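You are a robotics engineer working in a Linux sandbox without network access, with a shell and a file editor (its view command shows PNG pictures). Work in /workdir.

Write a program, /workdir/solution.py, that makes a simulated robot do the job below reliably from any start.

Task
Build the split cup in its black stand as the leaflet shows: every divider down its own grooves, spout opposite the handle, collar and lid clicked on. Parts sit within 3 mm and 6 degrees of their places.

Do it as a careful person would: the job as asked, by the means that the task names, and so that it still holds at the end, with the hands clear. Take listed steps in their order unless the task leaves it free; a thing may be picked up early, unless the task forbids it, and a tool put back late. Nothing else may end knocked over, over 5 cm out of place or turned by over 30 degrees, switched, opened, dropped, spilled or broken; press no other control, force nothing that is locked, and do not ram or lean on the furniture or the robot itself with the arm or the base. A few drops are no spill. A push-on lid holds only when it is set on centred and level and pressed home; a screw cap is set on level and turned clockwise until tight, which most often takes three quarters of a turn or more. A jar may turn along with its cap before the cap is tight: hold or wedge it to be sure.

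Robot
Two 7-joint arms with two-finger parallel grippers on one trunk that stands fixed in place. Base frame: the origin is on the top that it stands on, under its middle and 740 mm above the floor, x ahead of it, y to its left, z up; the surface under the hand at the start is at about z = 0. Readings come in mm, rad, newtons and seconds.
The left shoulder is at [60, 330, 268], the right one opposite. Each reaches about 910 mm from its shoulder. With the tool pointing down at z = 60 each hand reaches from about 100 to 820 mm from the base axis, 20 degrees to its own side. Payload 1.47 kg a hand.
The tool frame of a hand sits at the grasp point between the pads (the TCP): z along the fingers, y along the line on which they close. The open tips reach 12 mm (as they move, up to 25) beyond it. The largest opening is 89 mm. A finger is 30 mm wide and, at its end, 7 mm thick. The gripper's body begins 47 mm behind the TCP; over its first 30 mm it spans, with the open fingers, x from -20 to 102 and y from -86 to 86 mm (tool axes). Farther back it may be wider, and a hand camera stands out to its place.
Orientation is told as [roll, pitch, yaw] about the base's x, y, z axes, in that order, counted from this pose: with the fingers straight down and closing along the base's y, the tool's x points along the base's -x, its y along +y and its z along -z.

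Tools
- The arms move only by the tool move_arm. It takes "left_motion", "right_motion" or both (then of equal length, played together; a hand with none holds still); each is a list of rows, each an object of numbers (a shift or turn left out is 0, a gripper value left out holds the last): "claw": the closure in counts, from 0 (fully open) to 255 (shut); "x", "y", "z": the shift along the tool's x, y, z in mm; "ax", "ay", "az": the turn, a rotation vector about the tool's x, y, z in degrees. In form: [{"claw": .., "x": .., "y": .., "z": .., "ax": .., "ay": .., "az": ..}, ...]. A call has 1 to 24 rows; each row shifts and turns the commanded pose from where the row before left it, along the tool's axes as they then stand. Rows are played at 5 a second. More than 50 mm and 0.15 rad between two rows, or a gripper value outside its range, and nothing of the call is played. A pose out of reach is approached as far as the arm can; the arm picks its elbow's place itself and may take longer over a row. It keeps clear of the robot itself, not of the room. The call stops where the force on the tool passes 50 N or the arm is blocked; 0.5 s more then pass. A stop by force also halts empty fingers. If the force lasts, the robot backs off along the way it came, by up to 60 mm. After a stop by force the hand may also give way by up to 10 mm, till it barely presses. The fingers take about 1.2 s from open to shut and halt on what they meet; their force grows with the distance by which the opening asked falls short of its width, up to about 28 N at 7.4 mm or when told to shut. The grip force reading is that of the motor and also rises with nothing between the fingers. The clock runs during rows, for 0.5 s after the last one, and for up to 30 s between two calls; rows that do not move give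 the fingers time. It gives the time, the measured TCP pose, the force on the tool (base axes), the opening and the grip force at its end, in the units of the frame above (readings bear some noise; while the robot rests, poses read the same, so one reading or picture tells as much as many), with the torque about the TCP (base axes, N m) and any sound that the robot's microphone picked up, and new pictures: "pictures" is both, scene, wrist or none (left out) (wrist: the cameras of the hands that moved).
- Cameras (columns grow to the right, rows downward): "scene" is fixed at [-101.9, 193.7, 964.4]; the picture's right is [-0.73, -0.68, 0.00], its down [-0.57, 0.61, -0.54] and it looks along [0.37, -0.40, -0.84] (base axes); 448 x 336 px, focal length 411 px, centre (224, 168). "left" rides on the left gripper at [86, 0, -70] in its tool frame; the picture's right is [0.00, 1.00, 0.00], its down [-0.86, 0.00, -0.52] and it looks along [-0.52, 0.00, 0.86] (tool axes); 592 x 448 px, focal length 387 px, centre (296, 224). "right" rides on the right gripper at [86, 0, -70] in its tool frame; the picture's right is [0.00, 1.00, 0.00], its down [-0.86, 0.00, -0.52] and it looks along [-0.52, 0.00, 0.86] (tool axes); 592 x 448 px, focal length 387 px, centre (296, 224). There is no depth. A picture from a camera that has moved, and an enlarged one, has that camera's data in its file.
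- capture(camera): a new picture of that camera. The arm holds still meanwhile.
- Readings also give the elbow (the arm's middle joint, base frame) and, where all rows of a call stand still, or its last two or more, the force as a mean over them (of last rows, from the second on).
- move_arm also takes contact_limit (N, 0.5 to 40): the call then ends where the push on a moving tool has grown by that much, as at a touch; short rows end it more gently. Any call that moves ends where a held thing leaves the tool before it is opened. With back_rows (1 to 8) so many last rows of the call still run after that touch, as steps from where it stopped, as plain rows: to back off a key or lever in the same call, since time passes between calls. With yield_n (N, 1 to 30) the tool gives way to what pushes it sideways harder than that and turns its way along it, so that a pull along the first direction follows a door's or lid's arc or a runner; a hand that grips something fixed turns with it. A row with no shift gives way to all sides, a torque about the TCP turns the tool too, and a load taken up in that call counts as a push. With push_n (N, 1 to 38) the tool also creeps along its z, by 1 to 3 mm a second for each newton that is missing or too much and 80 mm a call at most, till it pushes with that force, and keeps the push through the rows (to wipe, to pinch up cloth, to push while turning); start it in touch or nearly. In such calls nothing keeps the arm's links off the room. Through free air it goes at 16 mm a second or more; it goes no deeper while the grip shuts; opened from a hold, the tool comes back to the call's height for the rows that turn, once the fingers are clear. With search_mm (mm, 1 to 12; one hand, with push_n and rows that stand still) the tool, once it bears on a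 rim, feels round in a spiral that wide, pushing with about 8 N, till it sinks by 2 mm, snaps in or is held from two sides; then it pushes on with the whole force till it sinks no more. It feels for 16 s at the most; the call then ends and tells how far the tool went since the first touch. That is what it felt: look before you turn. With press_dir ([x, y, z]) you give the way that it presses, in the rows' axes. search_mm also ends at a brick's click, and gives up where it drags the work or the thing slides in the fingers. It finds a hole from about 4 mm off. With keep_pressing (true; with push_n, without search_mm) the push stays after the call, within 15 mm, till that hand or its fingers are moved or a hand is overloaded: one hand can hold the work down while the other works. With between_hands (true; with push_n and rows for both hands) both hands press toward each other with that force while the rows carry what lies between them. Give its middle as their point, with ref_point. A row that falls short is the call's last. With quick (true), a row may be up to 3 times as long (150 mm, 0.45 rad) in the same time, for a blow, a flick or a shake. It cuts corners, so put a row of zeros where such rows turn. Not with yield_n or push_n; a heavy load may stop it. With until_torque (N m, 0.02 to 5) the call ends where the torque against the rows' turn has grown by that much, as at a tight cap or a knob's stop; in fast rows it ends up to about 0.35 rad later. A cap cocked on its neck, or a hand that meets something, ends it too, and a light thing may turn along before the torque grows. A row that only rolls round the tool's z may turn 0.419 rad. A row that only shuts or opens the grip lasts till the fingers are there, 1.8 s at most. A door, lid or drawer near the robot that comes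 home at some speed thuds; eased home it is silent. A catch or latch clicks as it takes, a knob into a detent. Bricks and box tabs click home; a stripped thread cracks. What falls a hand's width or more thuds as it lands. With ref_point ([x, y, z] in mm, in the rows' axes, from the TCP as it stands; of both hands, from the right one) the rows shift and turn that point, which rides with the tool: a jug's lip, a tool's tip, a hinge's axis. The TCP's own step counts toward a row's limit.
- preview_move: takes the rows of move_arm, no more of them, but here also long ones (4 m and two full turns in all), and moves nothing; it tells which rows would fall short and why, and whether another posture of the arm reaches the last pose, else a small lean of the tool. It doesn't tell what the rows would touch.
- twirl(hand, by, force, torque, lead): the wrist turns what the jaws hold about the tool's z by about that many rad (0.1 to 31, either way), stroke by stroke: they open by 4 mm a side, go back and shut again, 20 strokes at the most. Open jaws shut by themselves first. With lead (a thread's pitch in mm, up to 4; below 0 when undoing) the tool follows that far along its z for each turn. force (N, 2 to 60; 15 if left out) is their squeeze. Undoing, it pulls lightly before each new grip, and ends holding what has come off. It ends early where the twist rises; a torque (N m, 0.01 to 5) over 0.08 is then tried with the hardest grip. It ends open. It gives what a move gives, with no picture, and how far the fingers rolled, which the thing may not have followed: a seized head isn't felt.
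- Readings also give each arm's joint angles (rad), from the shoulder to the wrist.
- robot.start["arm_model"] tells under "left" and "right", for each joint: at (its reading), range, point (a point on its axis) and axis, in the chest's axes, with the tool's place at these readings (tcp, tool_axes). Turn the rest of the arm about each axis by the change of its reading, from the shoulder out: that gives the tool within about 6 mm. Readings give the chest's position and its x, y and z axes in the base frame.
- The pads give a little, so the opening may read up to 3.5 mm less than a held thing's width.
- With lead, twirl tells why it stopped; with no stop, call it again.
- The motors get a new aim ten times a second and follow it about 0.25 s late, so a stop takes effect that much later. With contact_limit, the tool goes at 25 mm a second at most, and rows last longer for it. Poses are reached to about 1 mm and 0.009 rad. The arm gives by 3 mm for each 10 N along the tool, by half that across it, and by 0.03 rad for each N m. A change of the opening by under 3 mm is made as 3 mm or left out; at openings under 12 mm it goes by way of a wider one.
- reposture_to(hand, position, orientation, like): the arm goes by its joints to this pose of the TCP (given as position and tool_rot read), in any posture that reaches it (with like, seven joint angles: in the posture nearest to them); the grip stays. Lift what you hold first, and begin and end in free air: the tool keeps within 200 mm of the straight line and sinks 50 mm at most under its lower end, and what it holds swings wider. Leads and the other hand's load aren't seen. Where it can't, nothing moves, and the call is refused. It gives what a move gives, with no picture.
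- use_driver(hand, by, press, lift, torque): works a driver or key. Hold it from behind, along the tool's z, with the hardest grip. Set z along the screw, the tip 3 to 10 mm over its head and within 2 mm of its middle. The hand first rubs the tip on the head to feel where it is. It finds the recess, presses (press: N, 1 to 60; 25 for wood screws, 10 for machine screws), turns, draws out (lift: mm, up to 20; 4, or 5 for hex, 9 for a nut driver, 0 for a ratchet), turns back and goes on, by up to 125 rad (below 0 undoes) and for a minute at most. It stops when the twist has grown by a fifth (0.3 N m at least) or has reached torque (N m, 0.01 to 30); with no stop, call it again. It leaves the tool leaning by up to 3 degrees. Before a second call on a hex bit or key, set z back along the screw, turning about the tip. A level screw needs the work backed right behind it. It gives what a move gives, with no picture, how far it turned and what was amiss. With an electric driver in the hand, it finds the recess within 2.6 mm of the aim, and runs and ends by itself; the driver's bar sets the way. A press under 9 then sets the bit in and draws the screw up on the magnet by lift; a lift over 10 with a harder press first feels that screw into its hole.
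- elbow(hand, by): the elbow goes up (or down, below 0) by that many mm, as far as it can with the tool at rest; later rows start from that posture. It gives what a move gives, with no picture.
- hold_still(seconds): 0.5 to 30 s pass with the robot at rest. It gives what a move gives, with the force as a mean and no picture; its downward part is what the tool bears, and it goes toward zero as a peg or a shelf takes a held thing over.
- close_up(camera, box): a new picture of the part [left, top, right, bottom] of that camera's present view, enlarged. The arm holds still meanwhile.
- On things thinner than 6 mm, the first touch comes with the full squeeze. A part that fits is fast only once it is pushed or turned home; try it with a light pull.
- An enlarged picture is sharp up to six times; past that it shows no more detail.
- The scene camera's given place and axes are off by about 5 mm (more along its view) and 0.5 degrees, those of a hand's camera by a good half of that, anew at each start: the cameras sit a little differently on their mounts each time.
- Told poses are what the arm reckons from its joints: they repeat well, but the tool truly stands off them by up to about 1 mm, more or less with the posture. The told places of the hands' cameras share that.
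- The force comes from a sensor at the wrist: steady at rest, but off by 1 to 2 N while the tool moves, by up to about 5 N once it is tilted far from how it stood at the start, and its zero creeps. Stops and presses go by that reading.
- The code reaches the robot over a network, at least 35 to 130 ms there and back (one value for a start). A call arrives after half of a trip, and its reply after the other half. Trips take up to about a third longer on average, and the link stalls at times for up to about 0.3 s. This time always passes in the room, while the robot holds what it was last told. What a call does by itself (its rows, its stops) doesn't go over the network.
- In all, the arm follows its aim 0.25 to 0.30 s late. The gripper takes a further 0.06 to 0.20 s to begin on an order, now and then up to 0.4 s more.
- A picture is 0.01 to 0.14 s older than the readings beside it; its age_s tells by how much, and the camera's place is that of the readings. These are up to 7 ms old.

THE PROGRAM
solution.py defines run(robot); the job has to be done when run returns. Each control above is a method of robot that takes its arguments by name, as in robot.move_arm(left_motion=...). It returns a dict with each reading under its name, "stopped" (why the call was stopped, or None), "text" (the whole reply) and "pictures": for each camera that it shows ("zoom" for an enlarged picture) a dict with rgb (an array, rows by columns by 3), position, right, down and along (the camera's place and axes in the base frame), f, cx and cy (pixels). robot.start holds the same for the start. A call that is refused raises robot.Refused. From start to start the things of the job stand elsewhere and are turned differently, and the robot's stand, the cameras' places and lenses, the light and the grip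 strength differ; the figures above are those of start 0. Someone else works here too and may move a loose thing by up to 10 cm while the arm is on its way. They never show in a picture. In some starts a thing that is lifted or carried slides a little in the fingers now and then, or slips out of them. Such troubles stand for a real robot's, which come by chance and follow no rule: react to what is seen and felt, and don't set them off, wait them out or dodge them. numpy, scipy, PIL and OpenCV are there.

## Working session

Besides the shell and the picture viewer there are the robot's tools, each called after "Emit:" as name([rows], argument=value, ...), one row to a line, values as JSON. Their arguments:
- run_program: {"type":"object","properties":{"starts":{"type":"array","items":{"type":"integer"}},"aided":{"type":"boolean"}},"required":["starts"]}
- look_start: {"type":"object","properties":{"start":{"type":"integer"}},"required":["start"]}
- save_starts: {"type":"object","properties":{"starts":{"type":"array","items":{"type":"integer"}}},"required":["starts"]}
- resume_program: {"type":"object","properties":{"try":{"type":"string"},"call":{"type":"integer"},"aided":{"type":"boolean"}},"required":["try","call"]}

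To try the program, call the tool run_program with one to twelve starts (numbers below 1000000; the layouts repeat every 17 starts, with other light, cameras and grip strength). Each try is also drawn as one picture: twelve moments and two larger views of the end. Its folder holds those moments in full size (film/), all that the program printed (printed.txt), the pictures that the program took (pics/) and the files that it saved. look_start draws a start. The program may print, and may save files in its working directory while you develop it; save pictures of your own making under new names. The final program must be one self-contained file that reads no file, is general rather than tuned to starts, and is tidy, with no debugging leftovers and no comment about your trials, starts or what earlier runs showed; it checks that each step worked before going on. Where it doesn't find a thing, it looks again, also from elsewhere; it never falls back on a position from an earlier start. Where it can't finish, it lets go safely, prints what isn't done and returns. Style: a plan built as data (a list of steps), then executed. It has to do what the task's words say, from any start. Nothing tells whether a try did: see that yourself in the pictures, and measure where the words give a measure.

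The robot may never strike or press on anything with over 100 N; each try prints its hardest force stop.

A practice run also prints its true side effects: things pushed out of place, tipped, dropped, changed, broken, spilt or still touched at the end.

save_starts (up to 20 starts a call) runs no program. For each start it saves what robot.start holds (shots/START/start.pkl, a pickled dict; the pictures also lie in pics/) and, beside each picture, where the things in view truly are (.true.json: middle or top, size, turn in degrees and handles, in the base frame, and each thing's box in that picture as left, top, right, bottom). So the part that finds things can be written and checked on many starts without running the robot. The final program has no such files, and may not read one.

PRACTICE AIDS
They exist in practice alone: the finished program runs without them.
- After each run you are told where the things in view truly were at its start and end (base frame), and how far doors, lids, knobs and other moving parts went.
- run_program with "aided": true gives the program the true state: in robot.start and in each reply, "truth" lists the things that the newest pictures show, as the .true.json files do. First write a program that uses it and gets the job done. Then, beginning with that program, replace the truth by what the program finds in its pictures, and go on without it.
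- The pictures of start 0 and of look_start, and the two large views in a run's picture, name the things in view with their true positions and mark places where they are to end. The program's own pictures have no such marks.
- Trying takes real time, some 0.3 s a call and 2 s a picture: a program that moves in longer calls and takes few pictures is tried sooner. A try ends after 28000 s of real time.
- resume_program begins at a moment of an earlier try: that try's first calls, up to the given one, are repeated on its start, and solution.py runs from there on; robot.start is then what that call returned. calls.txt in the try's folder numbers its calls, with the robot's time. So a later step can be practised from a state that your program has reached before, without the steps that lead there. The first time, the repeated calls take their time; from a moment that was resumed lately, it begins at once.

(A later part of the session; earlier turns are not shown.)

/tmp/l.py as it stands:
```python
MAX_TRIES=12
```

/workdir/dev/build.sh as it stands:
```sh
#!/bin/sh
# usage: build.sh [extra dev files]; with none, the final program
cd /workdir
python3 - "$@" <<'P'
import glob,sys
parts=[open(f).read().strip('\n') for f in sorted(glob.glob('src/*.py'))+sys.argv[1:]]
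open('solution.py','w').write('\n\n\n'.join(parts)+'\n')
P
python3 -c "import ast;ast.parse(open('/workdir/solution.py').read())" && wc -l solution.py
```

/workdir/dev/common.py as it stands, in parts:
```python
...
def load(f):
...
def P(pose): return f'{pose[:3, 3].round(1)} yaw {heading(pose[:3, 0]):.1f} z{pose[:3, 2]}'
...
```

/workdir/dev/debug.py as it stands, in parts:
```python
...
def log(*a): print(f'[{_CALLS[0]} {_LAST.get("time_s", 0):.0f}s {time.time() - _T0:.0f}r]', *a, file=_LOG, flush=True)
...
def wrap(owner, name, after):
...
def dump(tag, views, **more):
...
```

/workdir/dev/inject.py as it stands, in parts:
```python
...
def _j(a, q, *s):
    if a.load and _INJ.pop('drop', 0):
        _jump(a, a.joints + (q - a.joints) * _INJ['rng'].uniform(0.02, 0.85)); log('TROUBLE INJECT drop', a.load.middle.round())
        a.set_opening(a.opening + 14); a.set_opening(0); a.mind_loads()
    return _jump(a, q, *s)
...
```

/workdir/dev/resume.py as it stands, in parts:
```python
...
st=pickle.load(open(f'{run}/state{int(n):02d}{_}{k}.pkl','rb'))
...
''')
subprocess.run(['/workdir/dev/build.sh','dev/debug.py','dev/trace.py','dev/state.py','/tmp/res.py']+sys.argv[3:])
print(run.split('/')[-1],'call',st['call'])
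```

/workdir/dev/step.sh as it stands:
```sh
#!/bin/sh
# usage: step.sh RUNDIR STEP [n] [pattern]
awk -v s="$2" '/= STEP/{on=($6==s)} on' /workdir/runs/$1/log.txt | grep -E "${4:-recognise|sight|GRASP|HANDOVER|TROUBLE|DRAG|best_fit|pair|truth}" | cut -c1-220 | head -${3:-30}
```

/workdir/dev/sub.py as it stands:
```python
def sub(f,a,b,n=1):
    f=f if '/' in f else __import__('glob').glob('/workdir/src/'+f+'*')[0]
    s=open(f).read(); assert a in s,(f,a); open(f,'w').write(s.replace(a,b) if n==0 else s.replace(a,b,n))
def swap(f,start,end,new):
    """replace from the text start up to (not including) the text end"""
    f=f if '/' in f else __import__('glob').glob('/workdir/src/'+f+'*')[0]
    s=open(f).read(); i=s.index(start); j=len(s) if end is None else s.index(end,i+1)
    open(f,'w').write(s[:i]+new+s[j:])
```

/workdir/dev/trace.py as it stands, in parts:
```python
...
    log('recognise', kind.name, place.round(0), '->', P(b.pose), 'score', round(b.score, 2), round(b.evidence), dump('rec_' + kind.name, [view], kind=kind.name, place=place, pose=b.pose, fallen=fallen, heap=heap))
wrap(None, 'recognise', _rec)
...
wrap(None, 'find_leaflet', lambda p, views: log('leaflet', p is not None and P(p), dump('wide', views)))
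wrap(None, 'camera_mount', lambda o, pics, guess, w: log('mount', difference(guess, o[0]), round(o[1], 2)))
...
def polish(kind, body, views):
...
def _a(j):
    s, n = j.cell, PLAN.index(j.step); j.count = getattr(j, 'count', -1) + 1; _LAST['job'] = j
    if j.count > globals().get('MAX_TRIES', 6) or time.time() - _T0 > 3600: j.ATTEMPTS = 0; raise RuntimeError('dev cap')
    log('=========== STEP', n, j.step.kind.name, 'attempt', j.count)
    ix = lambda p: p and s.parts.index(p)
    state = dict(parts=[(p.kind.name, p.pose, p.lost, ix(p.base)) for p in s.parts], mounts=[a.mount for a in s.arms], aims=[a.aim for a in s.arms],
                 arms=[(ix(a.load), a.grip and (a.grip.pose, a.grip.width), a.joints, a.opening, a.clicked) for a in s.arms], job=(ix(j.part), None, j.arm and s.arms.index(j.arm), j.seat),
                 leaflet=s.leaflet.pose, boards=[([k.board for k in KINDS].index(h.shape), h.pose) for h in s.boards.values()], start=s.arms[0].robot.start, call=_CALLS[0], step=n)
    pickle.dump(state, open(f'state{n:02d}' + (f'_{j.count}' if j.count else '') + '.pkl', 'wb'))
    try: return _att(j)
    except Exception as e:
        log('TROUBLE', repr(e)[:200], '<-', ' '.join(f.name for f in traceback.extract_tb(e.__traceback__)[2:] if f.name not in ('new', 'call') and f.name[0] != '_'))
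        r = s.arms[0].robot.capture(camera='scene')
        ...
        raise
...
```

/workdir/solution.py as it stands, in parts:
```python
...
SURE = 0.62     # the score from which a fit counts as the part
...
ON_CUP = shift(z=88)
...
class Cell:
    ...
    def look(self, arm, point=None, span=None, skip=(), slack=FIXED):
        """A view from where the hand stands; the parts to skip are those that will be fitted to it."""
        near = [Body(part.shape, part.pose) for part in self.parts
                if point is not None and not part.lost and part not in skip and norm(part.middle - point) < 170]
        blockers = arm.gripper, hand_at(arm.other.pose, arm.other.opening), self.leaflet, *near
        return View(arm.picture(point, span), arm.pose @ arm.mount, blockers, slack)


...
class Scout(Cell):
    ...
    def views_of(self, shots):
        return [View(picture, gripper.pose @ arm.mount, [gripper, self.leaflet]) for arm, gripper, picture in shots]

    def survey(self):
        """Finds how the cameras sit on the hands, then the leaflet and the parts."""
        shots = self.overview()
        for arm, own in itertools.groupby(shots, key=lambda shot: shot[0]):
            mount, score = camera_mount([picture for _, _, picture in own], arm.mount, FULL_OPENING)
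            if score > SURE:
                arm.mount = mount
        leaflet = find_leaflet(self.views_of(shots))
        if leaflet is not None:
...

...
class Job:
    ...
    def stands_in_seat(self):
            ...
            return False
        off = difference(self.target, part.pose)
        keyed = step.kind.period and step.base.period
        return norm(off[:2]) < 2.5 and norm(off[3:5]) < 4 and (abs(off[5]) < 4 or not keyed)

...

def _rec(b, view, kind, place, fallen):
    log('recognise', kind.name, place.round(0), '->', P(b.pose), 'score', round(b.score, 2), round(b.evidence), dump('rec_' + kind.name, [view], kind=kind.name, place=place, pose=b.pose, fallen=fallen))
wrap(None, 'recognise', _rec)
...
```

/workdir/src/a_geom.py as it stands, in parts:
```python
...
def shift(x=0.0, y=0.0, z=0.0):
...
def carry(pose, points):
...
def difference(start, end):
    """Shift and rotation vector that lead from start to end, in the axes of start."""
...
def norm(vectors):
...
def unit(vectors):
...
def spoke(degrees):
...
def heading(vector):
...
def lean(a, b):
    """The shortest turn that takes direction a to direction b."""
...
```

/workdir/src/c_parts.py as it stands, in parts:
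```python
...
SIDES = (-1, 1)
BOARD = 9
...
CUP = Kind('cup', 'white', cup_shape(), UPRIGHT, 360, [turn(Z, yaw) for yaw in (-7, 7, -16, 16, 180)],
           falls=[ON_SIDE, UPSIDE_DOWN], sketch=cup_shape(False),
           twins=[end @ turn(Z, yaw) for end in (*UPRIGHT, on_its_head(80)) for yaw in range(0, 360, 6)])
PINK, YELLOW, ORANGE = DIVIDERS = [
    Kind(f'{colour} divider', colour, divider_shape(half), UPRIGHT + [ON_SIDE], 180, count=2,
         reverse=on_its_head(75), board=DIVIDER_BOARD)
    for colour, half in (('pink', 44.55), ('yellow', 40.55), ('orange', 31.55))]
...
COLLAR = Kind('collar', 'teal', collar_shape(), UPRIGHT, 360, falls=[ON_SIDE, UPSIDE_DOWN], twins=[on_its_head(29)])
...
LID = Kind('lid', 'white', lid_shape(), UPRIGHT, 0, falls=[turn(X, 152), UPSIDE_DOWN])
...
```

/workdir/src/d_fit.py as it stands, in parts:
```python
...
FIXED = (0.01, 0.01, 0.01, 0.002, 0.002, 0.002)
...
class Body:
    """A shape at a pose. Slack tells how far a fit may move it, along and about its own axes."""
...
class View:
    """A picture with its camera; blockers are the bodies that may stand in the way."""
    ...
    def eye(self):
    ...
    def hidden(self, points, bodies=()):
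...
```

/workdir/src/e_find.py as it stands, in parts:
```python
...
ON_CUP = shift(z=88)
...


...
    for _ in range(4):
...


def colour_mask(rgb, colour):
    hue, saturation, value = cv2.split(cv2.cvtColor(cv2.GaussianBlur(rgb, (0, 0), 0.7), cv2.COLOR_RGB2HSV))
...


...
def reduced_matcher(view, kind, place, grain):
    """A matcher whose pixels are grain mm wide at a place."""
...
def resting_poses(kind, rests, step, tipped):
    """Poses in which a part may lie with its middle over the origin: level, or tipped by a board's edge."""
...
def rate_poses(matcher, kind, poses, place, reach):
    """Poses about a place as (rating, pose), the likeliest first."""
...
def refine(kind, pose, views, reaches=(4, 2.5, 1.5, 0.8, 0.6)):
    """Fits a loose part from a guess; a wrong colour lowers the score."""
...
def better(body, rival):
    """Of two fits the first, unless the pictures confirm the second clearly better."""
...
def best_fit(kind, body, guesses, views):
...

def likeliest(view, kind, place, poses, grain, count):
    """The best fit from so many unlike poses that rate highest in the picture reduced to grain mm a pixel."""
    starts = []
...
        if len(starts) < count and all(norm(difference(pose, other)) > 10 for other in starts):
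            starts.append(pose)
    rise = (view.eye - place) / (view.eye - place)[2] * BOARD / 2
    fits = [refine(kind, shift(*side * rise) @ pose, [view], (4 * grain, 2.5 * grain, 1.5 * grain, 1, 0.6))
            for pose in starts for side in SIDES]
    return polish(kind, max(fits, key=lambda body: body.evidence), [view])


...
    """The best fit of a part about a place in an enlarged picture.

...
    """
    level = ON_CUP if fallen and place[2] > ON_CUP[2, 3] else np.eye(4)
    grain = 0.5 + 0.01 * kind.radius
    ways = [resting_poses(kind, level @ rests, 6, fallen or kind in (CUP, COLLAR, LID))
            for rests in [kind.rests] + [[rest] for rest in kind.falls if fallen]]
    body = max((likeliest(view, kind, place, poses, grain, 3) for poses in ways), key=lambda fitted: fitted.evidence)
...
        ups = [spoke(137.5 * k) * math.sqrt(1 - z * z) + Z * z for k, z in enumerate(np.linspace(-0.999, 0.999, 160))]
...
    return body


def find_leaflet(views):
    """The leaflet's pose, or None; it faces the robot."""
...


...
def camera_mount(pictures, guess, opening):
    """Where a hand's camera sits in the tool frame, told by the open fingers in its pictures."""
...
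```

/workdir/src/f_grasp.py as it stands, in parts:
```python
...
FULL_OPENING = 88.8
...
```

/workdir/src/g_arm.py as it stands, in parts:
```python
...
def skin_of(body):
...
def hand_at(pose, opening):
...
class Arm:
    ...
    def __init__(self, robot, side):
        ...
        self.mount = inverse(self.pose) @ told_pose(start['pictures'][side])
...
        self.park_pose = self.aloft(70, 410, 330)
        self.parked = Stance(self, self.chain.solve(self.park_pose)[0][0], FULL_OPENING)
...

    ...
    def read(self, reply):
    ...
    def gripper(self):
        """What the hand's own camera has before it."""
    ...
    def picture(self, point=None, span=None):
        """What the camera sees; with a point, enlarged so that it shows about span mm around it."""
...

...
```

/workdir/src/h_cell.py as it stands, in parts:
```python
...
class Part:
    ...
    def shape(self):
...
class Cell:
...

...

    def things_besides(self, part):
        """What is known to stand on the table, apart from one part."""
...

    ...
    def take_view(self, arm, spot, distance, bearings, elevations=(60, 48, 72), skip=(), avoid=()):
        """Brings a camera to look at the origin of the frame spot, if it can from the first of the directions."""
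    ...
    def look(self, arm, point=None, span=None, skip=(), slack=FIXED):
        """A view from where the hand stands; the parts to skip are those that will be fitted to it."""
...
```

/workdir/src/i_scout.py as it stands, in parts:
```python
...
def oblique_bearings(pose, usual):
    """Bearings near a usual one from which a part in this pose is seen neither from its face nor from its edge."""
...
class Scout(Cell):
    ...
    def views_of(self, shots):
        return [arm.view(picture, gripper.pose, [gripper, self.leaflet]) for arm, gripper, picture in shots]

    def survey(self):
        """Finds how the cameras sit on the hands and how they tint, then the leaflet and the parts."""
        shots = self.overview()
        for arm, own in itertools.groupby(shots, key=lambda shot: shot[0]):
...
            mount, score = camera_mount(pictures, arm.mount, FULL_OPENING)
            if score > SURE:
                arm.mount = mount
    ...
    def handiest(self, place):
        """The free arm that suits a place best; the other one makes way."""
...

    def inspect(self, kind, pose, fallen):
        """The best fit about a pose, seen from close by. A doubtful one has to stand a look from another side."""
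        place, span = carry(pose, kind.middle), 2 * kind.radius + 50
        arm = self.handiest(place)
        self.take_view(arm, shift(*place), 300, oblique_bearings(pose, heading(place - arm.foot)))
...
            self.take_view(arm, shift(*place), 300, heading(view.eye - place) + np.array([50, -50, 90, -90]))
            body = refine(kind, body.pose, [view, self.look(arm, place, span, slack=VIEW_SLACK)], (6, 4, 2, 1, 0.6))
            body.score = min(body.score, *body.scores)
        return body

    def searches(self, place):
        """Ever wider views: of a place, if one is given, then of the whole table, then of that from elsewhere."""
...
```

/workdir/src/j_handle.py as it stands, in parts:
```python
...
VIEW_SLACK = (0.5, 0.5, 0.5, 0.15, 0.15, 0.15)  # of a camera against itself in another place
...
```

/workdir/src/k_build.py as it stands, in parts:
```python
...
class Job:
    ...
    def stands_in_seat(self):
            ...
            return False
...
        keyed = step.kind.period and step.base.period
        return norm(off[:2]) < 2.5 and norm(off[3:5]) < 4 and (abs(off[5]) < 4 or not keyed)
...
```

```bash
cd /workdir && python3 - <<'P'
exec(open('dev/sub.py').read())
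swap('e_',"HUES = {","def colour_mask",'''HUES = {'pink': (340, 22, 0.38), 'orange': (19, 10, 0.58), 'yellow': (61, 16, 0.52),     # hue, spread, saturation
        'teal': (183, 18, 0.42), 'purple': (273, 27, 0.3)}


def white_balance(pictures):
    """The gains for red, green and blue that make the paler half of a camera's pictures grey."""
    pixels = np.vstack([np.reshape(picture['rgb'], (-1, 3))[::17] for picture in pictures]) + 1.0
    pixels = pixels[pixels.sum(axis=1) >= np.percentile(pixels.sum(axis=1), 30)]
    gains = np.ones(3)
    for _ in range(4):
        tints = pixels * gains / (pixels * gains).mean(axis=1, keepdims=True)
        spread = np.ptp(tints, axis=1)
        gains /= np.median(tints[spread <= np.median(spread)], axis=0)
    return gains


''')
swap('e_',"def likeliest(","def find_leaflet",'''def likeliest(view, kind, place, poses, grain, count):
    """The best fit from so many unlike poses that rate highest in the picture reduced to grain mm a pixel."""
    starts = []
    for _, pose in rate_poses(reduced_matcher(view, kind, place, grain), kind, poses, place, 20 * max(1, grain)):
        if len(starts) < count and all(norm(difference(pose, other)) > 10 for other in starts):
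            starts.append(pose)
    rise = (view.eye - place) / (view.eye - place)[2] * BOARD / 2
    fits = [refine(kind, shift(*side * rise) @ pose, [view], (4 * grain, 2.5 * grain, 1.5 * grain, 1, 0.6))
            for pose in starts for side in SIDES]
    return polish(kind, max(fits, key=lambda body: body.evidence), [view])


def recognise(view, kind, place, fallen, heap):
    """The best fit of a part about a place in an enlarged picture.

    One that has fallen may lie any way up, and as high as the heap of other things there.
    """
    level = ON_CUP if fallen and place[2] > ON_CUP[2, 3] else np.eye(4)
    grain = 0.5 + 0.01 * kind.radius
    ways = [resting_poses(kind, level @ rests, 6, fallen or kind in (CUP, COLLAR, LID))
            for rests in [kind.rests] + [[rest] for rest in kind.falls if fallen]]
    body = max((likeliest(view, kind, place, poses, grain, 3) for poses in ways), key=lambda fitted: fitted.evidence)
    if fallen and (body.score < 0.8 or view.hidden(carry(body.pose, kind.sketch.skin)).mean() > 0.15):
        ups = [spoke(137.5 * k) * math.sqrt(1 - z * z) + Z * z for k, z in enumerate(np.linspace(-0.999, 0.999, 160))]
        poses = [shift(z=height) @ pose for pose in resting_poses(kind, [lean(up, Z) for up in ups], 12, False)
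                 for height in np.arange(0, heap, 25)]
        body = max(body, likeliest(view, kind, place, poses, 2 * grain, 16), key=lambda fitted: fitted.evidence)
    return body


''')
sub('g_',"""        self.park_pose =""","""        self.gains = np.ones(3)
        self.park_pose =""")
open('src/g_arm.py','a').write('''
    def view(self, picture, tool, blockers, slack=FIXED):
        """A picture that was taken with the tool in some pose, in true colours."""
        return View(dict(picture, rgb=picture['rgb'] * self.gains), tool @ self.mount, blockers, slack)
''')
sub('h_',"return View(arm.picture(point, span), arm.pose @ arm.mount, blockers, slack)","return arm.view(arm.picture(point, span), arm.pose, blockers, slack)")
sub('i_',"[View(picture, gripper.pose @ arm.mount, [gripper, self.leaflet])","[arm.view(picture, gripper.pose, [gripper, self.leaflet])")
sub('i_','''Finds how the cameras sit on the hands, then''','''Finds how the cameras sit on the hands and how they tint, then''')
sub('i_',"""            mount, score = camera_mount([picture for _, _, picture in own], arm.mount, FULL_OPENING)
""","""            pictures = [picture for _, _, picture in own]
            arm.gains = white_balance(pictures)
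            mount, score = camera_mount(pictures, arm.mount, FULL_OPENING)
""")
swap('i_',"    def inspect(","    def searches",'''    def inspect(self, kind, pose, fallen):
        """The best fit about a pose, seen from close by. A doubtful one has to stand a look from another side."""
        place, span = carry(pose, kind.middle), 2 * kind.radius + 50
        arm = self.handiest(place)
        self.take_view(arm, shift(*place), 300, oblique_bearings(pose, heading(place - arm.foot)))
        view = self.look(arm, place, span + 50 * fallen)
        heap = max((skin_of(part)[:, 2].max() for part in self.parts_near(place, 130)), default=BOARD)
        body = recognise(view, kind, place, fallen, heap)
        if body.score > SURE and (fallen or body.score < 0.78):
            place = carry(body.pose, kind.middle)
            self.take_view(arm, shift(*place), 300, heading(view.eye - place) + np.array([50, -50, 90, -90]))
            body = refine(kind, body.pose, [view, self.look(arm, place, span, slack=VIEW_SLACK)], (6, 4, 2, 1, 0.6))
            body.score = min(body.score, *body.scores)
        return body

''')
sub('h_',"""        near = [Body(part.shape, part.pose) for part in self.parts
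                if point is not None and not part.lost and part not in skip and norm(part.middle - point) < 170]
        blockers = arm.gripper, hand_at(arm.other.pose, arm.other.opening), self.leaflet, *near
""","""        blockers = [arm.gripper, hand_at(arm.other.pose, arm.other.opening), self.leaflet]
        if point is not None:
            blockers += [Body(part.shape, part.pose) for part in self.parts_near(point, 170) if part not in skip]
""")
sub('h_',"    def things_besides(","""    def parts_near(self, point, reach):
        return [part for part in self.parts if not part.lost and norm(part.middle - point) < reach]

    def things_besides(""")
sub('k_',"        off = difference(self.target, part.pose)\n","        off = difference(self.target @ shift(*step.kind.middle), part.pose @ shift(*step.kind.middle))\n")
sub('dev/trace.py',"def _rec(b, view, kind, place, fallen):","def _rec(b, view, kind, place, fallen, heap):")
sub('dev/trace.py',"pose=b.pose, fallen=fallen))","pose=b.pose, fallen=fallen, heap=heap))")
sub('dev/trace.py',"wrap(None, 'find_leaflet'","wrap(Scout, 'inspect', lambda b, *a: log('  inspect ->', P(b.pose), round(b.score, 2), np.round(b.scores, 2)))\nwrap(None, 'find_leaflet'")
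P
tail -8 src/g_arm.py
cat > /tmp/t6.py <<'P'
exec(open('/workdir/dev/common.py').read())
for n in sys.argv[1:]:
    d=load(glob.glob(R+f'030_start220/d0{n}_*')[0]); t=time.time()
    b=recognise(d['views'][0],YELLOW,d['place'],True,92); print(n,carry(b.pose,YELLOW.middle),P(b.pose),round(b.score,2),round(b.evidence),round(time.time()-t))
P
python3 /tmp/t6.py 28 30 33 35 > /tmp/o0 & python3 /tmp/t6.py 38 41 47 54 > /tmp/o1; wait; cat /tmp/o0 /tmp/o1
```

```text
        half = size / 2 * np.clip(span * self.lens.focal / max(local[2], 1) / size[1], 1 / 6, 0.98)
        middle = np.clip(self.lens.project(local), half, size - half)
        box = np.r_[middle - half, middle + half].tolist()
        return self.robot.close_up(camera=self.side, box=box)['pictures']['zoom']

    def view(self, picture, tool, blockers, slack=FIXED):
        """A picture that was taken with the tool in some pose, in true colours."""
        return View(dict(picture, rgb=picture['rgb'] * self.gains), tool @ self.mount, blockers, slack)
28 [ 350.6  -181.46   95.92] [ 322.3 -175.3   72.1] yaw 167.8 z[ 0.75 -0.16  0.64] 0.8 76 10
30 [ 343.9  -185.19   86.38] [ 315.5 -178.9   62.7] yaw -10.8 z[ 0.76 -0.17  0.63] 0.88 66 10
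33 [ 341.89 -221.32   61.87] [ 314.7 -219.5   87.6] yaw -142.9 z[ 0.73 -0.05 -0.69] 0.96 53 10
35 [ 357.42 -183.97   87.52] [ 331.8 -181.4  114.8] yaw 175.1 z[ 0.68 -0.07 -0.73] 0.99 83 10
38 [ 353.64 -152.92   71.26] [ 343.  -141.7   37.1] yaw -18.5 z[ 0.28 -0.3   0.91] 0.99 72 10
41 [ 350.13 -177.67  100.26] [ 375.2 -181.    72.5] yaw 174.2 z[-0.67  0.09  0.74] 0.95 94 10
47 [ 357.41 -211.62   70.83] [ 392.9 -204.1   61.2] yaw 69.5 z[-0.95 -0.2   0.26] 0.91 60 10
54 [ 358.32 -204.04   69.7 ] [ 355.  -191.9  105. ] yaw -17.6 z[ 0.09 -0.32 -0.94] 0.98 76 10
```

```bash
cd /workdir && cat > /tmp/t7.py <<'P'
exec(open('/workdir/dev/common.py').read())
D={n:load(glob.glob(R+f'030_start220/d0{n}_*')[0]) for n in (28,30,33,35,38,41,47,54)}
k=YELLOW
b=recognise(D[41]['views'][0],k,D[41]['place'],True,92)
V=[d['views'][0] for d in D.values()]
for v in V: v.slack=VIEW_SLACK
T=refine(k,b.pose,V,(8,6,4,2,1,.6)); print(carry(T.pose,k.middle),P(T.pose),np.round(T.scores,2))
pickle.dump(T.pose,open('/tmp/T.pkl','wb'))
ups=[spoke(137.5*j)*math.sqrt(1-z*z)+Z*z for j,z in enumerate(np.linspace(-.999,.999,160))]
poses=[shift(z=h)@p for p in resting_poses(k,[lean(up,Z) for up in ups],12,False) for h in (0,25,50,75)]
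def err(p):
    a=carry(p,k.shape.skin); return cdist(a,carry(T.pose,k.shape.skin)).min(axis=1).max()
for n,d in D.items():
    v=d['views'][0]; v.slack=FIXED; t=refine(k,T.pose,[v])
    r=rate_poses(reduced_matcher(v,k,d['place'],2.1),k,poses,d['place'],42)
    print(n,round(t.score,2),round(t.evidence),[(round(float(a),2),round(err(p)),round(err(refine(k,p,[v],(8,5,3,1,.6)).pose))) for a,p in r[:7]])
P
python3 /tmp/t7.py
```

```text
[ 351.9  -176.77  102.41] [ 377.  -180.2   74.8] yaw 174.4 z[-0.67  0.09  0.74] [0.99 0.97 0.96 0.98 0.96 0.94 0.97 0.98]
28 0.99 133 [(0.79, 105, 106), (0.79, 107, 114), (0.75, 105, 111), (0.74, 93, 99), (0.7, 55, 53), (0.73, 103, 108), (0.7, 56, 53)]
30 0.97 88 [(0.73, 77, 80), (0.7, 80, 76), (0.69, 82, 83), (0.64, 89, 93), (0.65, 71, 71), (0.66, 53, 58), (0.64, 74, 76)]
33 0.96 118 [(0.85, 81, 79), (0.82, 84, 84), (0.8, 80, 82), (0.75, 85, 88), (0.76, 76, 77), (0.77, 53, 61), (0.75, 58, 56)]
35 0.99 89 [(0.61, 53, 52), (0.62, 77, 77), (0.6, 84, 85), (0.6, 69, 67), (0.58, 36, 32), (0.59, 68, 71), (0.59, 86, 87)]
38 0.96 109 [(0.82, 71, 74), (0.79, 76, 73), (0.77, 69, 69), (0.78, 73, 74), (0.72, 87, 91), (0.74, 71, 72), (0.74, 72, 72)]
41 0.96 95 [(0.79, 80, 81), (0.75, 83, 83), (0.71, 83, 83), (0.69, 90, 91), (0.71, 57, 58), (0.68, 95, 96), (0.68, 91, 90)]
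47 0.98 123 [(0.85, 79, 79), (0.82, 82, 83), (0.81, 78, 80), (0.77, 89, 92), (0.78, 52, 61), (0.7, 51, 50), (0.75, 52, 59)]
54 0.99 113 [(0.72, 66, 69), (0.7, 75, 76), (0.69, 13, 17), (0.7, 83, 83), (0.69, 77, 80), (0.67, 59, 56), (0.67, 26, 24)]
```

```bash
cd /workdir && cat > /tmp/t8.py <<'P'
exec(open('/workdir/dev/common.py').read())
D={n:load(glob.glob(R+f'030_start220/d0{n}_*')[0]) for n in (28,30,33,35,38,41,44,47,49,51,54,57)}
k=YELLOW; T=pickle.load(open('/tmp/T.pkl','rb'))
ups=[spoke(137.5*j)*math.sqrt(1-z*z)+Z*z for j,z in enumerate(np.linspace(-.999,.999,160))]
poses=np.array(resting_poses(k,[lean(up,Z) for up in ups],12,False))
def err(p):
    a=carry(p,k.shape.skin); return cdist(a,carry(T,k.shape.skin)).min(axis=1).max()
for g in map(float,sys.argv[1:]):
  out=[]; t=time.time()
  for n,d in D.items():
    v=d['views'][0]
    b=max((likeliest(v,k,d['place'],shift(z=h)@poses,g,10) for h in (0,25,50,75)),key=lambda b:b.evidence)
    out.append((round(err(b.pose)),round(b.evidence)))
  print(g,out,round((time.time()-t)/12))
P
python3 /tmp/t8.py 2.1 > /tmp/o0 & python3 /tmp/t8.py 3.2 > /tmp/o1; wait; cat /tmp/o0 /tmp/o1
```

```text
2.1 [(3, 130), (9, 86), (1, 121), (3, 88), (21, 97), (3, 92), (2, 92), (1, 122), (43, 63), (29, 67), (3, 113), (0, 109)] 15
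3.2 [(3, 129), (9, 87), (1, 125), (7, 89), (1, 109), (8, 86), (1, 96), (1, 124), (7, 68), (50, 59), (3, 113), (0, 110)] 15
```

```bash
cd /workdir && python3 - <<'P'
exec(open('dev/sub.py').read())
swap('e_',"        poses = [shift(z=height) @ pose for pose in resting_poses","def find_leaflet",'''        poses = resting_poses(kind, [lean(up, Z) for up in ups], 12, False)
        for height in np.arange(0, heap, 25):
            body = better(body, likeliest(view, kind, place, shift(z=height) @ poses, 2.4 * grain, 12))
    return body


''')
sub('i_',"""            body = refine(kind, body.pose, [view, self.look(arm, place, span, slack=VIEW_SLACK)], (6, 4, 2, 1, 0.6))
""","""            views = [view, self.look(arm, place, span, slack=VIEW_SLACK)]
            depths = [shift(*unit(view.eye - place) * way) @ body.pose for way in range(-16, 17, 4)]
            body = best_fit(kind, refine(kind, body.pose, views, (6, 4, 2, 1, 0.6)), depths, views)
""")
P
printf "MAX_TRIES=7\nLAST_STEP=2\n" > /tmp/l.py; python3 dev/resume.py 030_start220 2_1 /tmp/l.py; cat dev/state.py
```

```text
2121 solution.py
030_start220 call 128
def apply_state(s, st):
    K = {k.name: k for k in KINDS}
    s.parts = [Part(K[n], pose, None, lost) for n, pose, lost, b in st['parts']]
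    at = lambda i: None if i is None else s.parts[i]
    for p, row in zip(s.parts, st['parts']): p.base = at(row[3])
    for a, m, aim, (load, grip, q, w, c) in zip(s.arms, st['mounts'], st['aims'], st['arms']):
        a.mount, a.aim, a.pose, a.load, a.grip, a.joints, a.opening, a.clicked = m, aim, aim, at(load), grip and Grasp(*grip), q, w, c
    s.boards = {KINDS[k].board: Body(KINDS[k].board, p) for k, p in st['boards']}; s.leaflet = Body(easel_shape(), st['leaflet'])
def apply_job(j, st):
    part, j.source, arm, j.seat = st['job']
    j.part, j.arm = None if part is None else j.cell.parts[part], None if arm is None else j.cell.arms[arm]
```

```bash
cd /workdir && python3 - <<'P'
exec(open('dev/sub.py').read())
sub('dev/trace.py',"mounts=[a.mount for a in s.arms],","mounts=[a.mount for a in s.arms], gains=[a.gains for a in s.arms],")
sub('dev/state.py',"    s.boards =","    for a, g in zip(s.arms, st.get('gains', [np.array([1.1, 1, .9])] * 2)): a.gains = g\n    s.boards =")
P
python3 dev/resume.py 030_start220 2_1 /tmp/l.py
```

```text
2122 solution.py
030_start220 call 128
```

Emit:
resume_program(try="030_start220", call=128, aided=true)

```text
start 220: the program ran to its end; ended at 323 s after 44 calls; force stops 0; side effects: none; picture: runs/031_start220/film.png
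truly, at the start (base frame, mm): cup stand middle [349.0, -170.0, 11.0], turned -10.0 degrees; split cup middle [392.0, -343.0, 47.0], turned -28.0 degrees; cup divider middle [449.0, 164.0, 47.0], turned -90.0 degrees; cup divider middle [269.0, 36.0, 47.0], turned -90.0 degrees; cup divider middle [269.0, 164.0, 47.0], turned -90.0 degrees; cup divider middle [449.0, 36.0, 47.0], turned -90.0 degrees; cup divider middle [359.0, 36.0, 47.0], turned -90.0 degrees; cup divider middle [359.0, 164.0, 47.0], turned -90.0 degrees; cup handle middle [277.0, -721.0, 25.0], turned 99.0 degrees; spout comb middle [236.0, -384.0, 26.0], turned -5.0 degrees; spout collar middle [241.0, -504.0, 24.0], turned 44.0 degrees; cup lid middle [479.0, -511.0, 25.0], turned 11.0 degrees; parts board middle [337.0, -483.0, 11.0], turned -95.0 degrees; parts board middle [358.0, 100.0, 14.0], turned -90.0 degrees; split cup leaflet middle [627.0, -215.0, 133.0], turned -92.0 degrees
truly, at the end (base frame, mm): cup stand middle [349.0, -170.0, 11.0], turned -10.0 degrees; split cup middle [354.0, -171.0, 52.0], turned 0.0 degrees; cup divider middle [449.0, 164.0, 47.0], turned -90.0 degrees; cup divider middle [269.0, 36.0, 47.0], turned -90.0 degrees; cup divider middle [269.0, 164.0, 47.0], turned -90.0 degrees; cup divider middle [351.0, -189.0, 54.0], turned 0.0 degrees; cup divider middle [359.0, 36.0, 47.0], turned -90.0 degrees; cup divider middle [351.0, -201.0, 54.0], turned 0.0 degrees; cup handle middle [277.0, -721.0, 25.0], turned 99.0 degrees; spout comb middle [236.0, -384.0, 26.0], turned -5.0 degrees; spout collar middle [241.0, -504.0, 24.0], turned 44.0 degrees; cup lid middle [479.0, -511.0, 25.0], turned 11.0 degrees; parts board middle [337.0, -483.0, 11.0],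 turned -95.0 degrees
```

```bash
cd /workdir; sh dev/step.sh 031_start220 2 40 "recognise|inspect|sight|GRASP|HANDOVER|TROUBLE|DRAG|pair|truth"
```

```text
[137 246s 174r] recognise yellow divider [ 344. -183.   42.] -> [ 377.6 -179.6   75.4] yaw 174.4 z[-0.67  0.09  0.74] score 0.97 118 d002_rec_yellow_divider.pkl
[139 268s 185r]   inspect -> [ 377.2 -179.8   74.9] yaw 174.3 z[-0.67  0.09  0.74] 0.95 [0.95 0.98]
[139 268s 187r] GRASP yellow divider right 7 width 3 cost 35 [ 324.7 -172.5  148. ] yaw -6.4 z[ 0.13 -0.03 -0.99]
[141 272s 189r] sight yellow divider [ 0.58  0.4  -0.31  0.05 -0.02 -0.07] [0.96] d003_sight_yellow_divider.pkl
[144 276s 192r] sight yellow divider [-0.   -0.14  0.21  0.04 -0.02  0.02] [0.96 0.97] d004_sight_yellow_divider.pkl
[157 296s 214r] pair d005_pair_yellow_divider.pkl part [-0.9   0.36  0.64  0.06  0.23  0.36] [0.96 0.88 0.91] base [-0.34 -0.21 -0.55 -0.04  0.06  0.02] [0.92 0.92] rel [   2.17  -19.12  101.28    0.83   -0.27 -179.76]
[162 300s 221r] pair d006_pair_yellow_divider.pkl part [-0.09  0.01  0.04 -0.    0.    0.  ] [0.96 0.91 0.92] base [-0.1  -0.26  0.31 -0.01  0.04 -0.03] [0.91 0.91] rel [   0.29  -18.8    81.71   -0.1     0.26 -179.77]
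[168 311s 235r] pair d007_pair_yellow_divider.pkl part [-1.14  0.36 -0.24 -0.21 -0.03 -0.3 ] [0.98 1.   0.99] base [ 0.99 -0.59 -0.26 -0.04  0.02 -0.06] [0.91 0.91] rel [  0.17 -18.52   4.01   0.01  -0.38 179.76]
```

```bash
cd /workdir; python3 - <<'P'
import glob,re
for f in sorted(glob.glob('/workdir/runs/0[123]*/log.txt')):
    L=open(f).read().split('\n')
    for i,l in enumerate(L):
        if 'TROUBLE' in l and 'slipped' in l and not any('INJECT drop' in x for x in L[max(0,i-7):i]):
            g=max(j for j in range(i) if 'opening 0 ' in L[j] or j==0)
            n=[x.split()[4] for x in L[g+1:i] if ' move ' in x or ' jump ' in x]
            print(f[14:26],l[l.index("'the")+5:l.index(' slipped')],l[l.index('<-'):][:40] if '<-' in l else '',n,int(l.split()[1][:-1])-int(L[g].split()[1][:-1]),'s')
P
```

```text
015_start4/l orange divider <- attempt fetch move mind_load [] 2 s
017_start0/l orange divider <- fetch move mind_loads [] 1 s
017_start0/l comb <- insert travel jump mind_loads ['move', 'move'] 5 s
017_start9/l pink divider <- fetch move mind_loads [] 2 s
018_start12/ pink divider <- fetch move mind_loads [] 2 s
018_start7/l cup <- fetch move mind_loads [] 1 s
021_start104 cup <- insert travel jump mind_loads ['move', 'move'] 5 s
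021_start104 comb <- fetch move mind_loads [] 2 s
022_start119 yellow divider <- insert travel jump mind_loads ['move', 'move'] 5 s
022_start119 collar <- insert travel jump mind_loads ['move', 'move'] 5 s
022_start119 lid <- insert travel move mind_loads ['move'] 4 s
022_start127 cup <- insert travel jump mind_loads ['move', 'move'] 5 s
023_start134 comb <- pass_on hand_over travel jump mind_lo ['move', 'move'] 5 s
023_start149 pink divider <- pass_on hand_over travel move mind_lo ['move'] 3 s
029_start207 orange divider <- insert travel jump mind_loads ['move', 'move'] 6 s
029_start211 handle <- fetch move mind_loads [] 2 s
029_start213 yellow divider <- fetch move mind_loads [] 2 s
029_start216 comb <- insert travel jump mind_loads ['move', 'move'] 4 s
030_start207 orange divider <- fetch move mind_loads [] 2 s
030_start210 comb <- fetch move mind_loads [] 2 s
030_start214 yellow divider <- insert travel jump mind_loads ['move', 'move'] 4 s
030_start217 orange divider <- fetch move mind_loads [] 2 s
030_start217 pink divider <- fetch move mind_loads [] 1 s
030_start220 yellow divider <- insert travel jump mind_loads ['move', 'move'] 6 s
```

```bash
cd /workdir && python3 - <<'P'
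exec(open('dev/sub.py').read())
sub('dev/inject.py',"uniform(0.02, 0.85))","uniform(*globals().get('WHEN', (0.02, 0.85))))")
P
printf "MAX_TRIES=7\nP_DROP=.55\nP_LOOSE=0\nP_BUILT=0\nSEED=3\nWHEN=(0.7,1.0)\n" > /tmp/l.py; sh dev/build.sh dev/debug.py dev/trace.py dev/inject.py /tmp/l.py
```

```text
2133 solution.py
```

Emit:
run_program(starts=[225,231,232,234,235,228], aided=true)

```text
start 225: the program ran to its end; ended at 1182 s after 670 calls; force stops 0; side effects: none; picture: runs/032_start225/film.png
truly, at the start (base frame, mm): cup stand middle [364.0, -184.0, 11.0], turned 34.0 degrees; split cup middle [421.0, -472.0, 49.0], turned -86.0 degrees; cup divider middle [433.0, 156.0, 47.0], turned -94.0 degrees; cup divider middle [246.0, 39.0, 47.0], turned -94.0 degrees; cup divider middle [254.0, 167.0, 47.0], turned -94.0 degrees; cup divider middle [425.0, 28.0, 47.0], turned -94.0 degrees; cup divider middle [336.0, 33.0, 47.0], turned -94.0 degrees; cup divider middle [344.0, 161.0, 47.0], turned -94.0 degrees; cup handle middle [293.0, -342.0, 25.0], turned -154.0 degrees; spout comb middle [236.0, -428.0, 26.0], turned -8.0 degrees; cup lid middle [490.0, -636.0, 21.0], turned -22.0 degrees; parts board middle [339.0, 97.0, 14.0], turned -94.0 degrees; parts board middle [333.0, -532.0, 11.0], turned -98.0 degrees; split cup leaflet middle [617.0, -184.0, 133.0], turned -93.0 degrees
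truly, at the end (base frame, mm): cup stand middle [364.0, -184.0, 11.0], turned 34.0 degrees; split cup middle [369.0, -185.0, 52.0], turned 0.0 degrees; cup divider middle [365.0, -190.0, 54.0], turned 0.0 degrees; cup divider middle [365.0, -177.0, 54.0], turned 0.0 degrees; cup divider middle [365.0, -165.0, 54.0], turned 0.0 degrees; cup divider middle [366.0, -152.0, 54.0], turned 180.0 degrees; cup handle middle [438.0, -184.0, 55.0], turned 0.0 degrees; spout comb middle [292.0, -183.0, 112.0], turned 180.0 degrees; spout collar middle [347.0, -183.0, 100.0], turned 0.0 degrees; cup lid middle [365.0, -183.0, 124.0], turned 116.0 degrees; parts board middle [333.0, -532.0, 11.0], turned -97.0 degrees

start 231: the program ran to its end; ended at 3224 s after 1163 calls; force stops 0; side effects: sc divider is still touched; picture: runs/032_start231/film.png
truly, at the start (base frame, mm): cup stand middle [372.0, -157.0, 11.0], turned 175.0 degrees; split cup middle [298.0, -418.0, 49.0], turned 90.0 degrees; cup divider middle [449.0, 164.0, 47.0], turned -90.0 degrees; cup divider middle [269.0, 36.0, 47.0], turned -90.0 degrees; cup divider middle [269.0, 164.0, 47.0], turned -90.0 degrees; cup divider middle [449.0, 36.0, 47.0], turned -90.0 degrees; cup divider middle [359.0, 36.0, 47.0], turned -90.0 degrees; cup divider middle [359.0, 164.0, 47.0], turned -90.0 degrees; cup handle middle [556.0, -545.0, 25.0], turned 8.0 degrees; spout comb middle [222.0, -431.0, 26.0], turned -6.0 degrees; spout collar middle [164.0, -616.0, 20.0], turned 53.0 degrees; cup lid middle [409.0, -702.0, 22.0], turned 129.0 degrees; parts board middle [358.0, 100.0, 14.0], turned -90.0 degrees; parts board middle [321.0, -532.0, 11.0], turned -96.0 degrees; split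 cup leaflet middle [619.0, -225.0, 133.0], turned -90.0 degrees
truly, at the end (base frame, mm): cup stand middle [372.0, -157.0, 11.0], turned 175.0 degrees; split cup middle [332.0, -164.0, 74.0], turned 28.0 degrees; cup divider middle [449.0, 164.0, 47.0], turned -90.0 degrees; cup divider middle [269.0, 36.0, 47.0], turned -90.0 degrees; cup divider middle [199.0, 710.0, 284.0], turned 70.0 degrees; cup divider middle [449.0, 36.0, 47.0], turned -90.0 degrees; cup divider middle [321.0, -163.0, 42.0], turned -89.0 degrees; cup divider middle [359.0, 164.0, 47.0], turned -90.0 degrees; cup handle middle [556.0, -545.0, 25.0], turned 8.0 degrees; spout comb middle [222.0, -431.0, 26.0], turned -6.0 degrees; spout collar middle [164.0, -616.0, 20.0], turned 53.0 degrees; cup lid middle [409.0, -702.0, 22.0], turned 129.0 degrees; parts board middle [321.0, -532.0, 11.0], turned -96.0 degrees
gave up 1
gave up 2
Not built in, because dev: yellow divider, pink divider, pink divider, yellow divider, orange divider, handle, collar, comb, lid

start 232: the program ran to its end; ended at 955 s after 589 calls; force stops 0; side effects: none; picture: runs/032_start232/film.png
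truly, at the start (base frame, mm): cup stand middle [358.0, -179.0, 11.0], turned 81.0 degrees; split cup middle [348.0, -410.0, 46.0], turned 39.0 degrees; cup divider middle [449.0, 164.0, 47.0], turned -90.0 degrees; cup divider middle [269.0, 36.0, 47.0], turned -90.0 degrees; cup divider middle [269.0, 164.0, 47.0], turned -90.0 degrees; cup divider middle [449.0, 36.0, 47.0], turned -90.0 degrees; cup divider middle [359.0, 36.0, 47.0], turned -90.0 degrees; cup divider middle [359.0, 164.0, 47.0], turned -90.0 degrees; spout collar middle [220.0, -676.0, 22.0], turned -139.0 degrees; cup lid middle [422.0, -639.0, 25.0], turned 97.0 degrees; parts board middle [361.0, -568.0, 11.0], turned -86.0 degrees; parts board middle [358.0, 100.0, 14.0], turned -90.0 degrees; split cup leaflet middle [620.0, -201.0, 133.0], turned -93.0 degrees
truly, at the end (base frame, mm): cup stand middle [358.0, -179.0, 11.0], turned 81.0 degrees; split cup middle [363.0, -179.0, 52.0], turned 2.0 degrees; cup divider middle [360.0, -185.0, 54.0], turned 2.0 degrees; cup divider middle [359.0, -172.0, 54.0], turned 2.0 degrees; cup divider middle [359.0, -159.0, 54.0], turned 2.0 degrees; cup divider middle [360.0, -197.0, 54.0], turned 2.0 degrees; cup divider middle [360.0, -209.0, 54.0], turned 2.0 degrees; cup divider middle [358.0, -147.0, 54.0], turned 2.0 degrees; cup handle middle [433.0, -175.0, 55.0], turned 2.0 degrees; spout comb middle [286.0, -181.0, 112.0], turned -178.0 degrees; spout collar middle [341.0, -179.0, 100.0], turned 2.0 degrees; cup lid middle [359.0, -178.0, 124.0], turned 166.0 degrees; parts board middle [361.0, -568.0, 11.0], turned -86.0 degrees

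start 234: the program ran to its end; ended at 2875 s after 997 calls; force stops 0; side effects: none; picture: runs/032_start234/film.png
truly, at the start (base frame, mm): cup stand middle [344.0, -161.0, 11.0], turned -38.0 degrees; split cup middle [392.0, -378.0, 46.0], turned -6.0 degrees; cup divider middle [434.0, 159.0, 47.0], turned -91.0 degrees; cup divider middle [432.0, 31.0, 47.0], turned -91.0 degrees; cup divider middle [342.0, 32.0, 47.0], turned -91.0 degrees; cup divider middle [344.0, 160.0, 47.0], turned -91.0 degrees; cup handle middle [291.0, -330.0, 25.0], turned 162.0 degrees; spout collar middle [225.0, -555.0, 24.0], turned -97.0 degrees; cup lid middle [383.0, -675.0, 23.0], turned -116.0 degrees; split cup leaflet middle [614.0, -253.0, 133.0], turned -86.0 degrees; parts board middle [342.0, 96.0, 14.0], turned -91.0 degrees; parts board middle [325.0, -530.0, 11.0], turned -91.0 degrees; second window handle middle [779.0, -543.0, 537.0], turned to 0.0 degrees (shut 0.0, open 90.0)
truly, at the end (base frame, mm): cup stand middle [344.0, -161.0, 11.0], turned -38.0 degrees; split cup middle [348.0, -163.0, 52.0], turned -1.0 degrees; cup divider middle [344.0, -168.0, 54.0], turned -1.0 degrees; cup divider middle [345.0, -155.0, 54.0], turned -1.0 degrees; cup divider middle [345.0, -143.0, 54.0], turned -1.0 degrees; cup divider middle [343.0, -180.0, 54.0], turned -1.0 degrees; cup divider middle [344.0, -130.0, 54.0], turned -1.0 degrees; cup divider middle [345.0, -193.0, 54.0], turned -1.0 degrees; cup handle middle [418.0, -163.0, 55.0], turned -1.0 degrees; spout comb middle [217.0, -438.0, 26.0], turned -1.0 degrees; spout collar middle [303.0, -190.0, 63.0], turned -15.0 degrees; cup lid middle [383.0, -675.0, 23.0], turned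 -116.0 degrees; parts board middle [325.0, -530.0, 11.0], turned -91.0 degrees
truly, parts that move: second window handle turns from 0 (shut) to 90 (open) degrees: 0 at the start, 0 to 0 on the way, 0 at the end
gave up 8
Not built in, because dev: collar, comb, lid

start 235: the program ran to its end; ended at 960 s after 567 calls; force stops 0; side effects: none; picture: runs/032_start235/film.png
truly, at the start (base frame, mm): cup stand middle [370.0, -214.0, 11.0], turned -7.0 degrees; split cup middle [389.0, -451.0, 49.0], turned -151.0 degrees; cup divider middle [449.0, 164.0, 47.0], turned -90.0 degrees; cup divider middle [269.0, 164.0, 47.0], turned -90.0 degrees; cup divider middle [449.0, 36.0, 47.0], turned -90.0 degrees; cup divider middle [359.0, 36.0, 47.0], turned -90.0 degrees; cup divider middle [359.0, 164.0, 47.0], turned -90.0 degrees; cup handle middle [352.0, -338.0, 25.0], turned -98.0 degrees; spout comb middle [224.0, -436.0, 26.0], turned -14.0 degrees; spout collar middle [158.0, -639.0, 19.0], turned 43.0 degrees; cup lid middle [391.0, -724.0, 23.0], turned -93.0 degrees; split cup leaflet middle [615.0, -170.0, 133.0], turned -93.0 degrees; parts board middle [358.0, 100.0, 14.0], turned -90.0 degrees; parts board middle [308.0, -551.0, 11.0], turned -104.0 degrees; second window handle middle [779.0, -543.0, 537.0], turned to 0.0 degrees (shut 0.0, open 90.0)
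truly, at the end (base frame, mm): cup stand middle [370.0, -214.0, 11.0], turned -7.0 degrees; split cup middle [375.0, -214.0, 52.0], turned 0.0 degrees; cup divider middle [371.0, -219.0, 54.0], turned 0.0 degrees; cup divider middle [371.0, -207.0, 54.0], turned 0.0 degrees; cup divider middle [371.0, -194.0, 54.0], turned 180.0 degrees; cup divider middle [371.0, -232.0, 54.0], turned 180.0 degrees; cup divider middle [370.0, -244.0, 54.0], turned 0.0 degrees; cup divider middle [371.0, -182.0, 54.0], turned 0.0 degrees; cup handle middle [445.0, -213.0, 55.0], turned 0.0 degrees; spout comb middle [298.0, -213.0, 112.0], turned 179.0 degrees; spout collar middle [353.0, -213.0, 100.0], turned 0.0 degrees; cup lid middle [371.0, -213.0, 124.0], turned -2.0 degrees; parts board middle [308.0, -551.0, 11.0], turned -104.0 degrees
truly, parts that move: second window handle turns from 0 (shut) to 90 (open) degrees: 0 at the start, 0 to 0 on the way, 0 at the end

start 228: the program ran to its end; ended at 1117 s after 676 calls; force stops 0; side effects: none; picture: runs/032_start228/film.png
truly, at the start (base frame, mm): cup stand middle [365.0, 143.0, 11.0], turned 178.0 degrees; split cup middle [437.0, -49.0, 49.0], turned -78.0 degrees; cup divider middle [426.0, 571.0, 47.0], turned -86.0 degrees; cup divider middle [254.0, 432.0, 47.0], turned -86.0 degrees; cup divider middle [246.0, 559.0, 47.0], turned -86.0 degrees; cup divider middle [434.0, 443.0, 47.0], turned -86.0 degrees; cup divider middle [344.0, 437.0, 47.0], turned -86.0 degrees; cup divider middle [336.0, 565.0, 47.0], turned -86.0 degrees; cup handle middle [562.0, -239.0, 25.0], turned 66.0 degrees; spout collar middle [132.0, 121.0, 15.0], turned 97.0 degrees; split cup leaflet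 middle [612.0, 202.0, 133.0], turned -90.0 degrees; parts board middle [358.0, -120.0, 11.0], turned -90.0 degrees; parts board middle [339.0, 501.0, 14.0], turned -86.0 degrees
truly, at the end (base frame, mm): cup stand middle [365.0, 143.0, 11.0], turned 178.0 degrees; split cup middle [370.0, 142.0, 52.0], turned -1.0 degrees; cup divider middle [365.0, 137.0, 54.0], turned 179.0 degrees; cup divider middle [366.0, 150.0, 54.0], turned 179.0 degrees; cup divider middle [366.0, 125.0, 54.0], turned 179.0 degrees; cup divider middle [366.0, 163.0, 54.0], turned 179.0 degrees; cup divider middle [366.0, 113.0, 54.0], turned 179.0 degrees; cup divider middle [367.0, 175.0, 54.0], turned 179.0 degrees; cup handle middle [440.0, 143.0, 55.0], turned -1.0 degrees; spout comb middle [293.0, 145.0, 112.0], turned 0.0 degrees; spout collar middle [348.0, 144.0, 100.0], turned 0.0 degrees; cup lid middle [366.0, 144.0, 124.0], turned -56.0 degrees; parts board middle [339.0, 501.0, 14.0], turned -86.0 degrees
truly, parts that move: second window sash turns from 0 (shut) to 80 (open) degrees: 0 at the start, 0 to 0 on the way, 0 at the end
```

```bash
cd /workdir; python3 dev/tr2.py 032; python3 dev/upside.py 032 | grep -v "{}"
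```

```text
## 032_start225 [670 1182s 1320r] END s0 D | s1 D | s2 D | s6 D H | s7 gone | s10 D
## 032_start228 [676 1117s 1138r] END s3 D drag nohand H stopped H slip drag nohand H slip H | s7 D H | s8 D H
## 032_start231 [1163 3224s 3765r] END s0 D | s1 D drag nohand noway gone notfound notfound notfound notfound GAVEUP | s2 gone notfound notfound notfound notfound notfound notfound GAVEUP
## 032_start232 [589 955s 1118r] END s0 D other | s8 D H | s9 D turned H | s10 D
## 032_start234 [997 2875s 3492r] END s0 D | s4 D turned H | s7 D drag nohand H | s8 D notfound notfound notfound gone notfound notfound notfound GAVEUP
## 032_start235 [567 960s 1091r] END s0 D | s1 D | s2 D H | s5 D H
```

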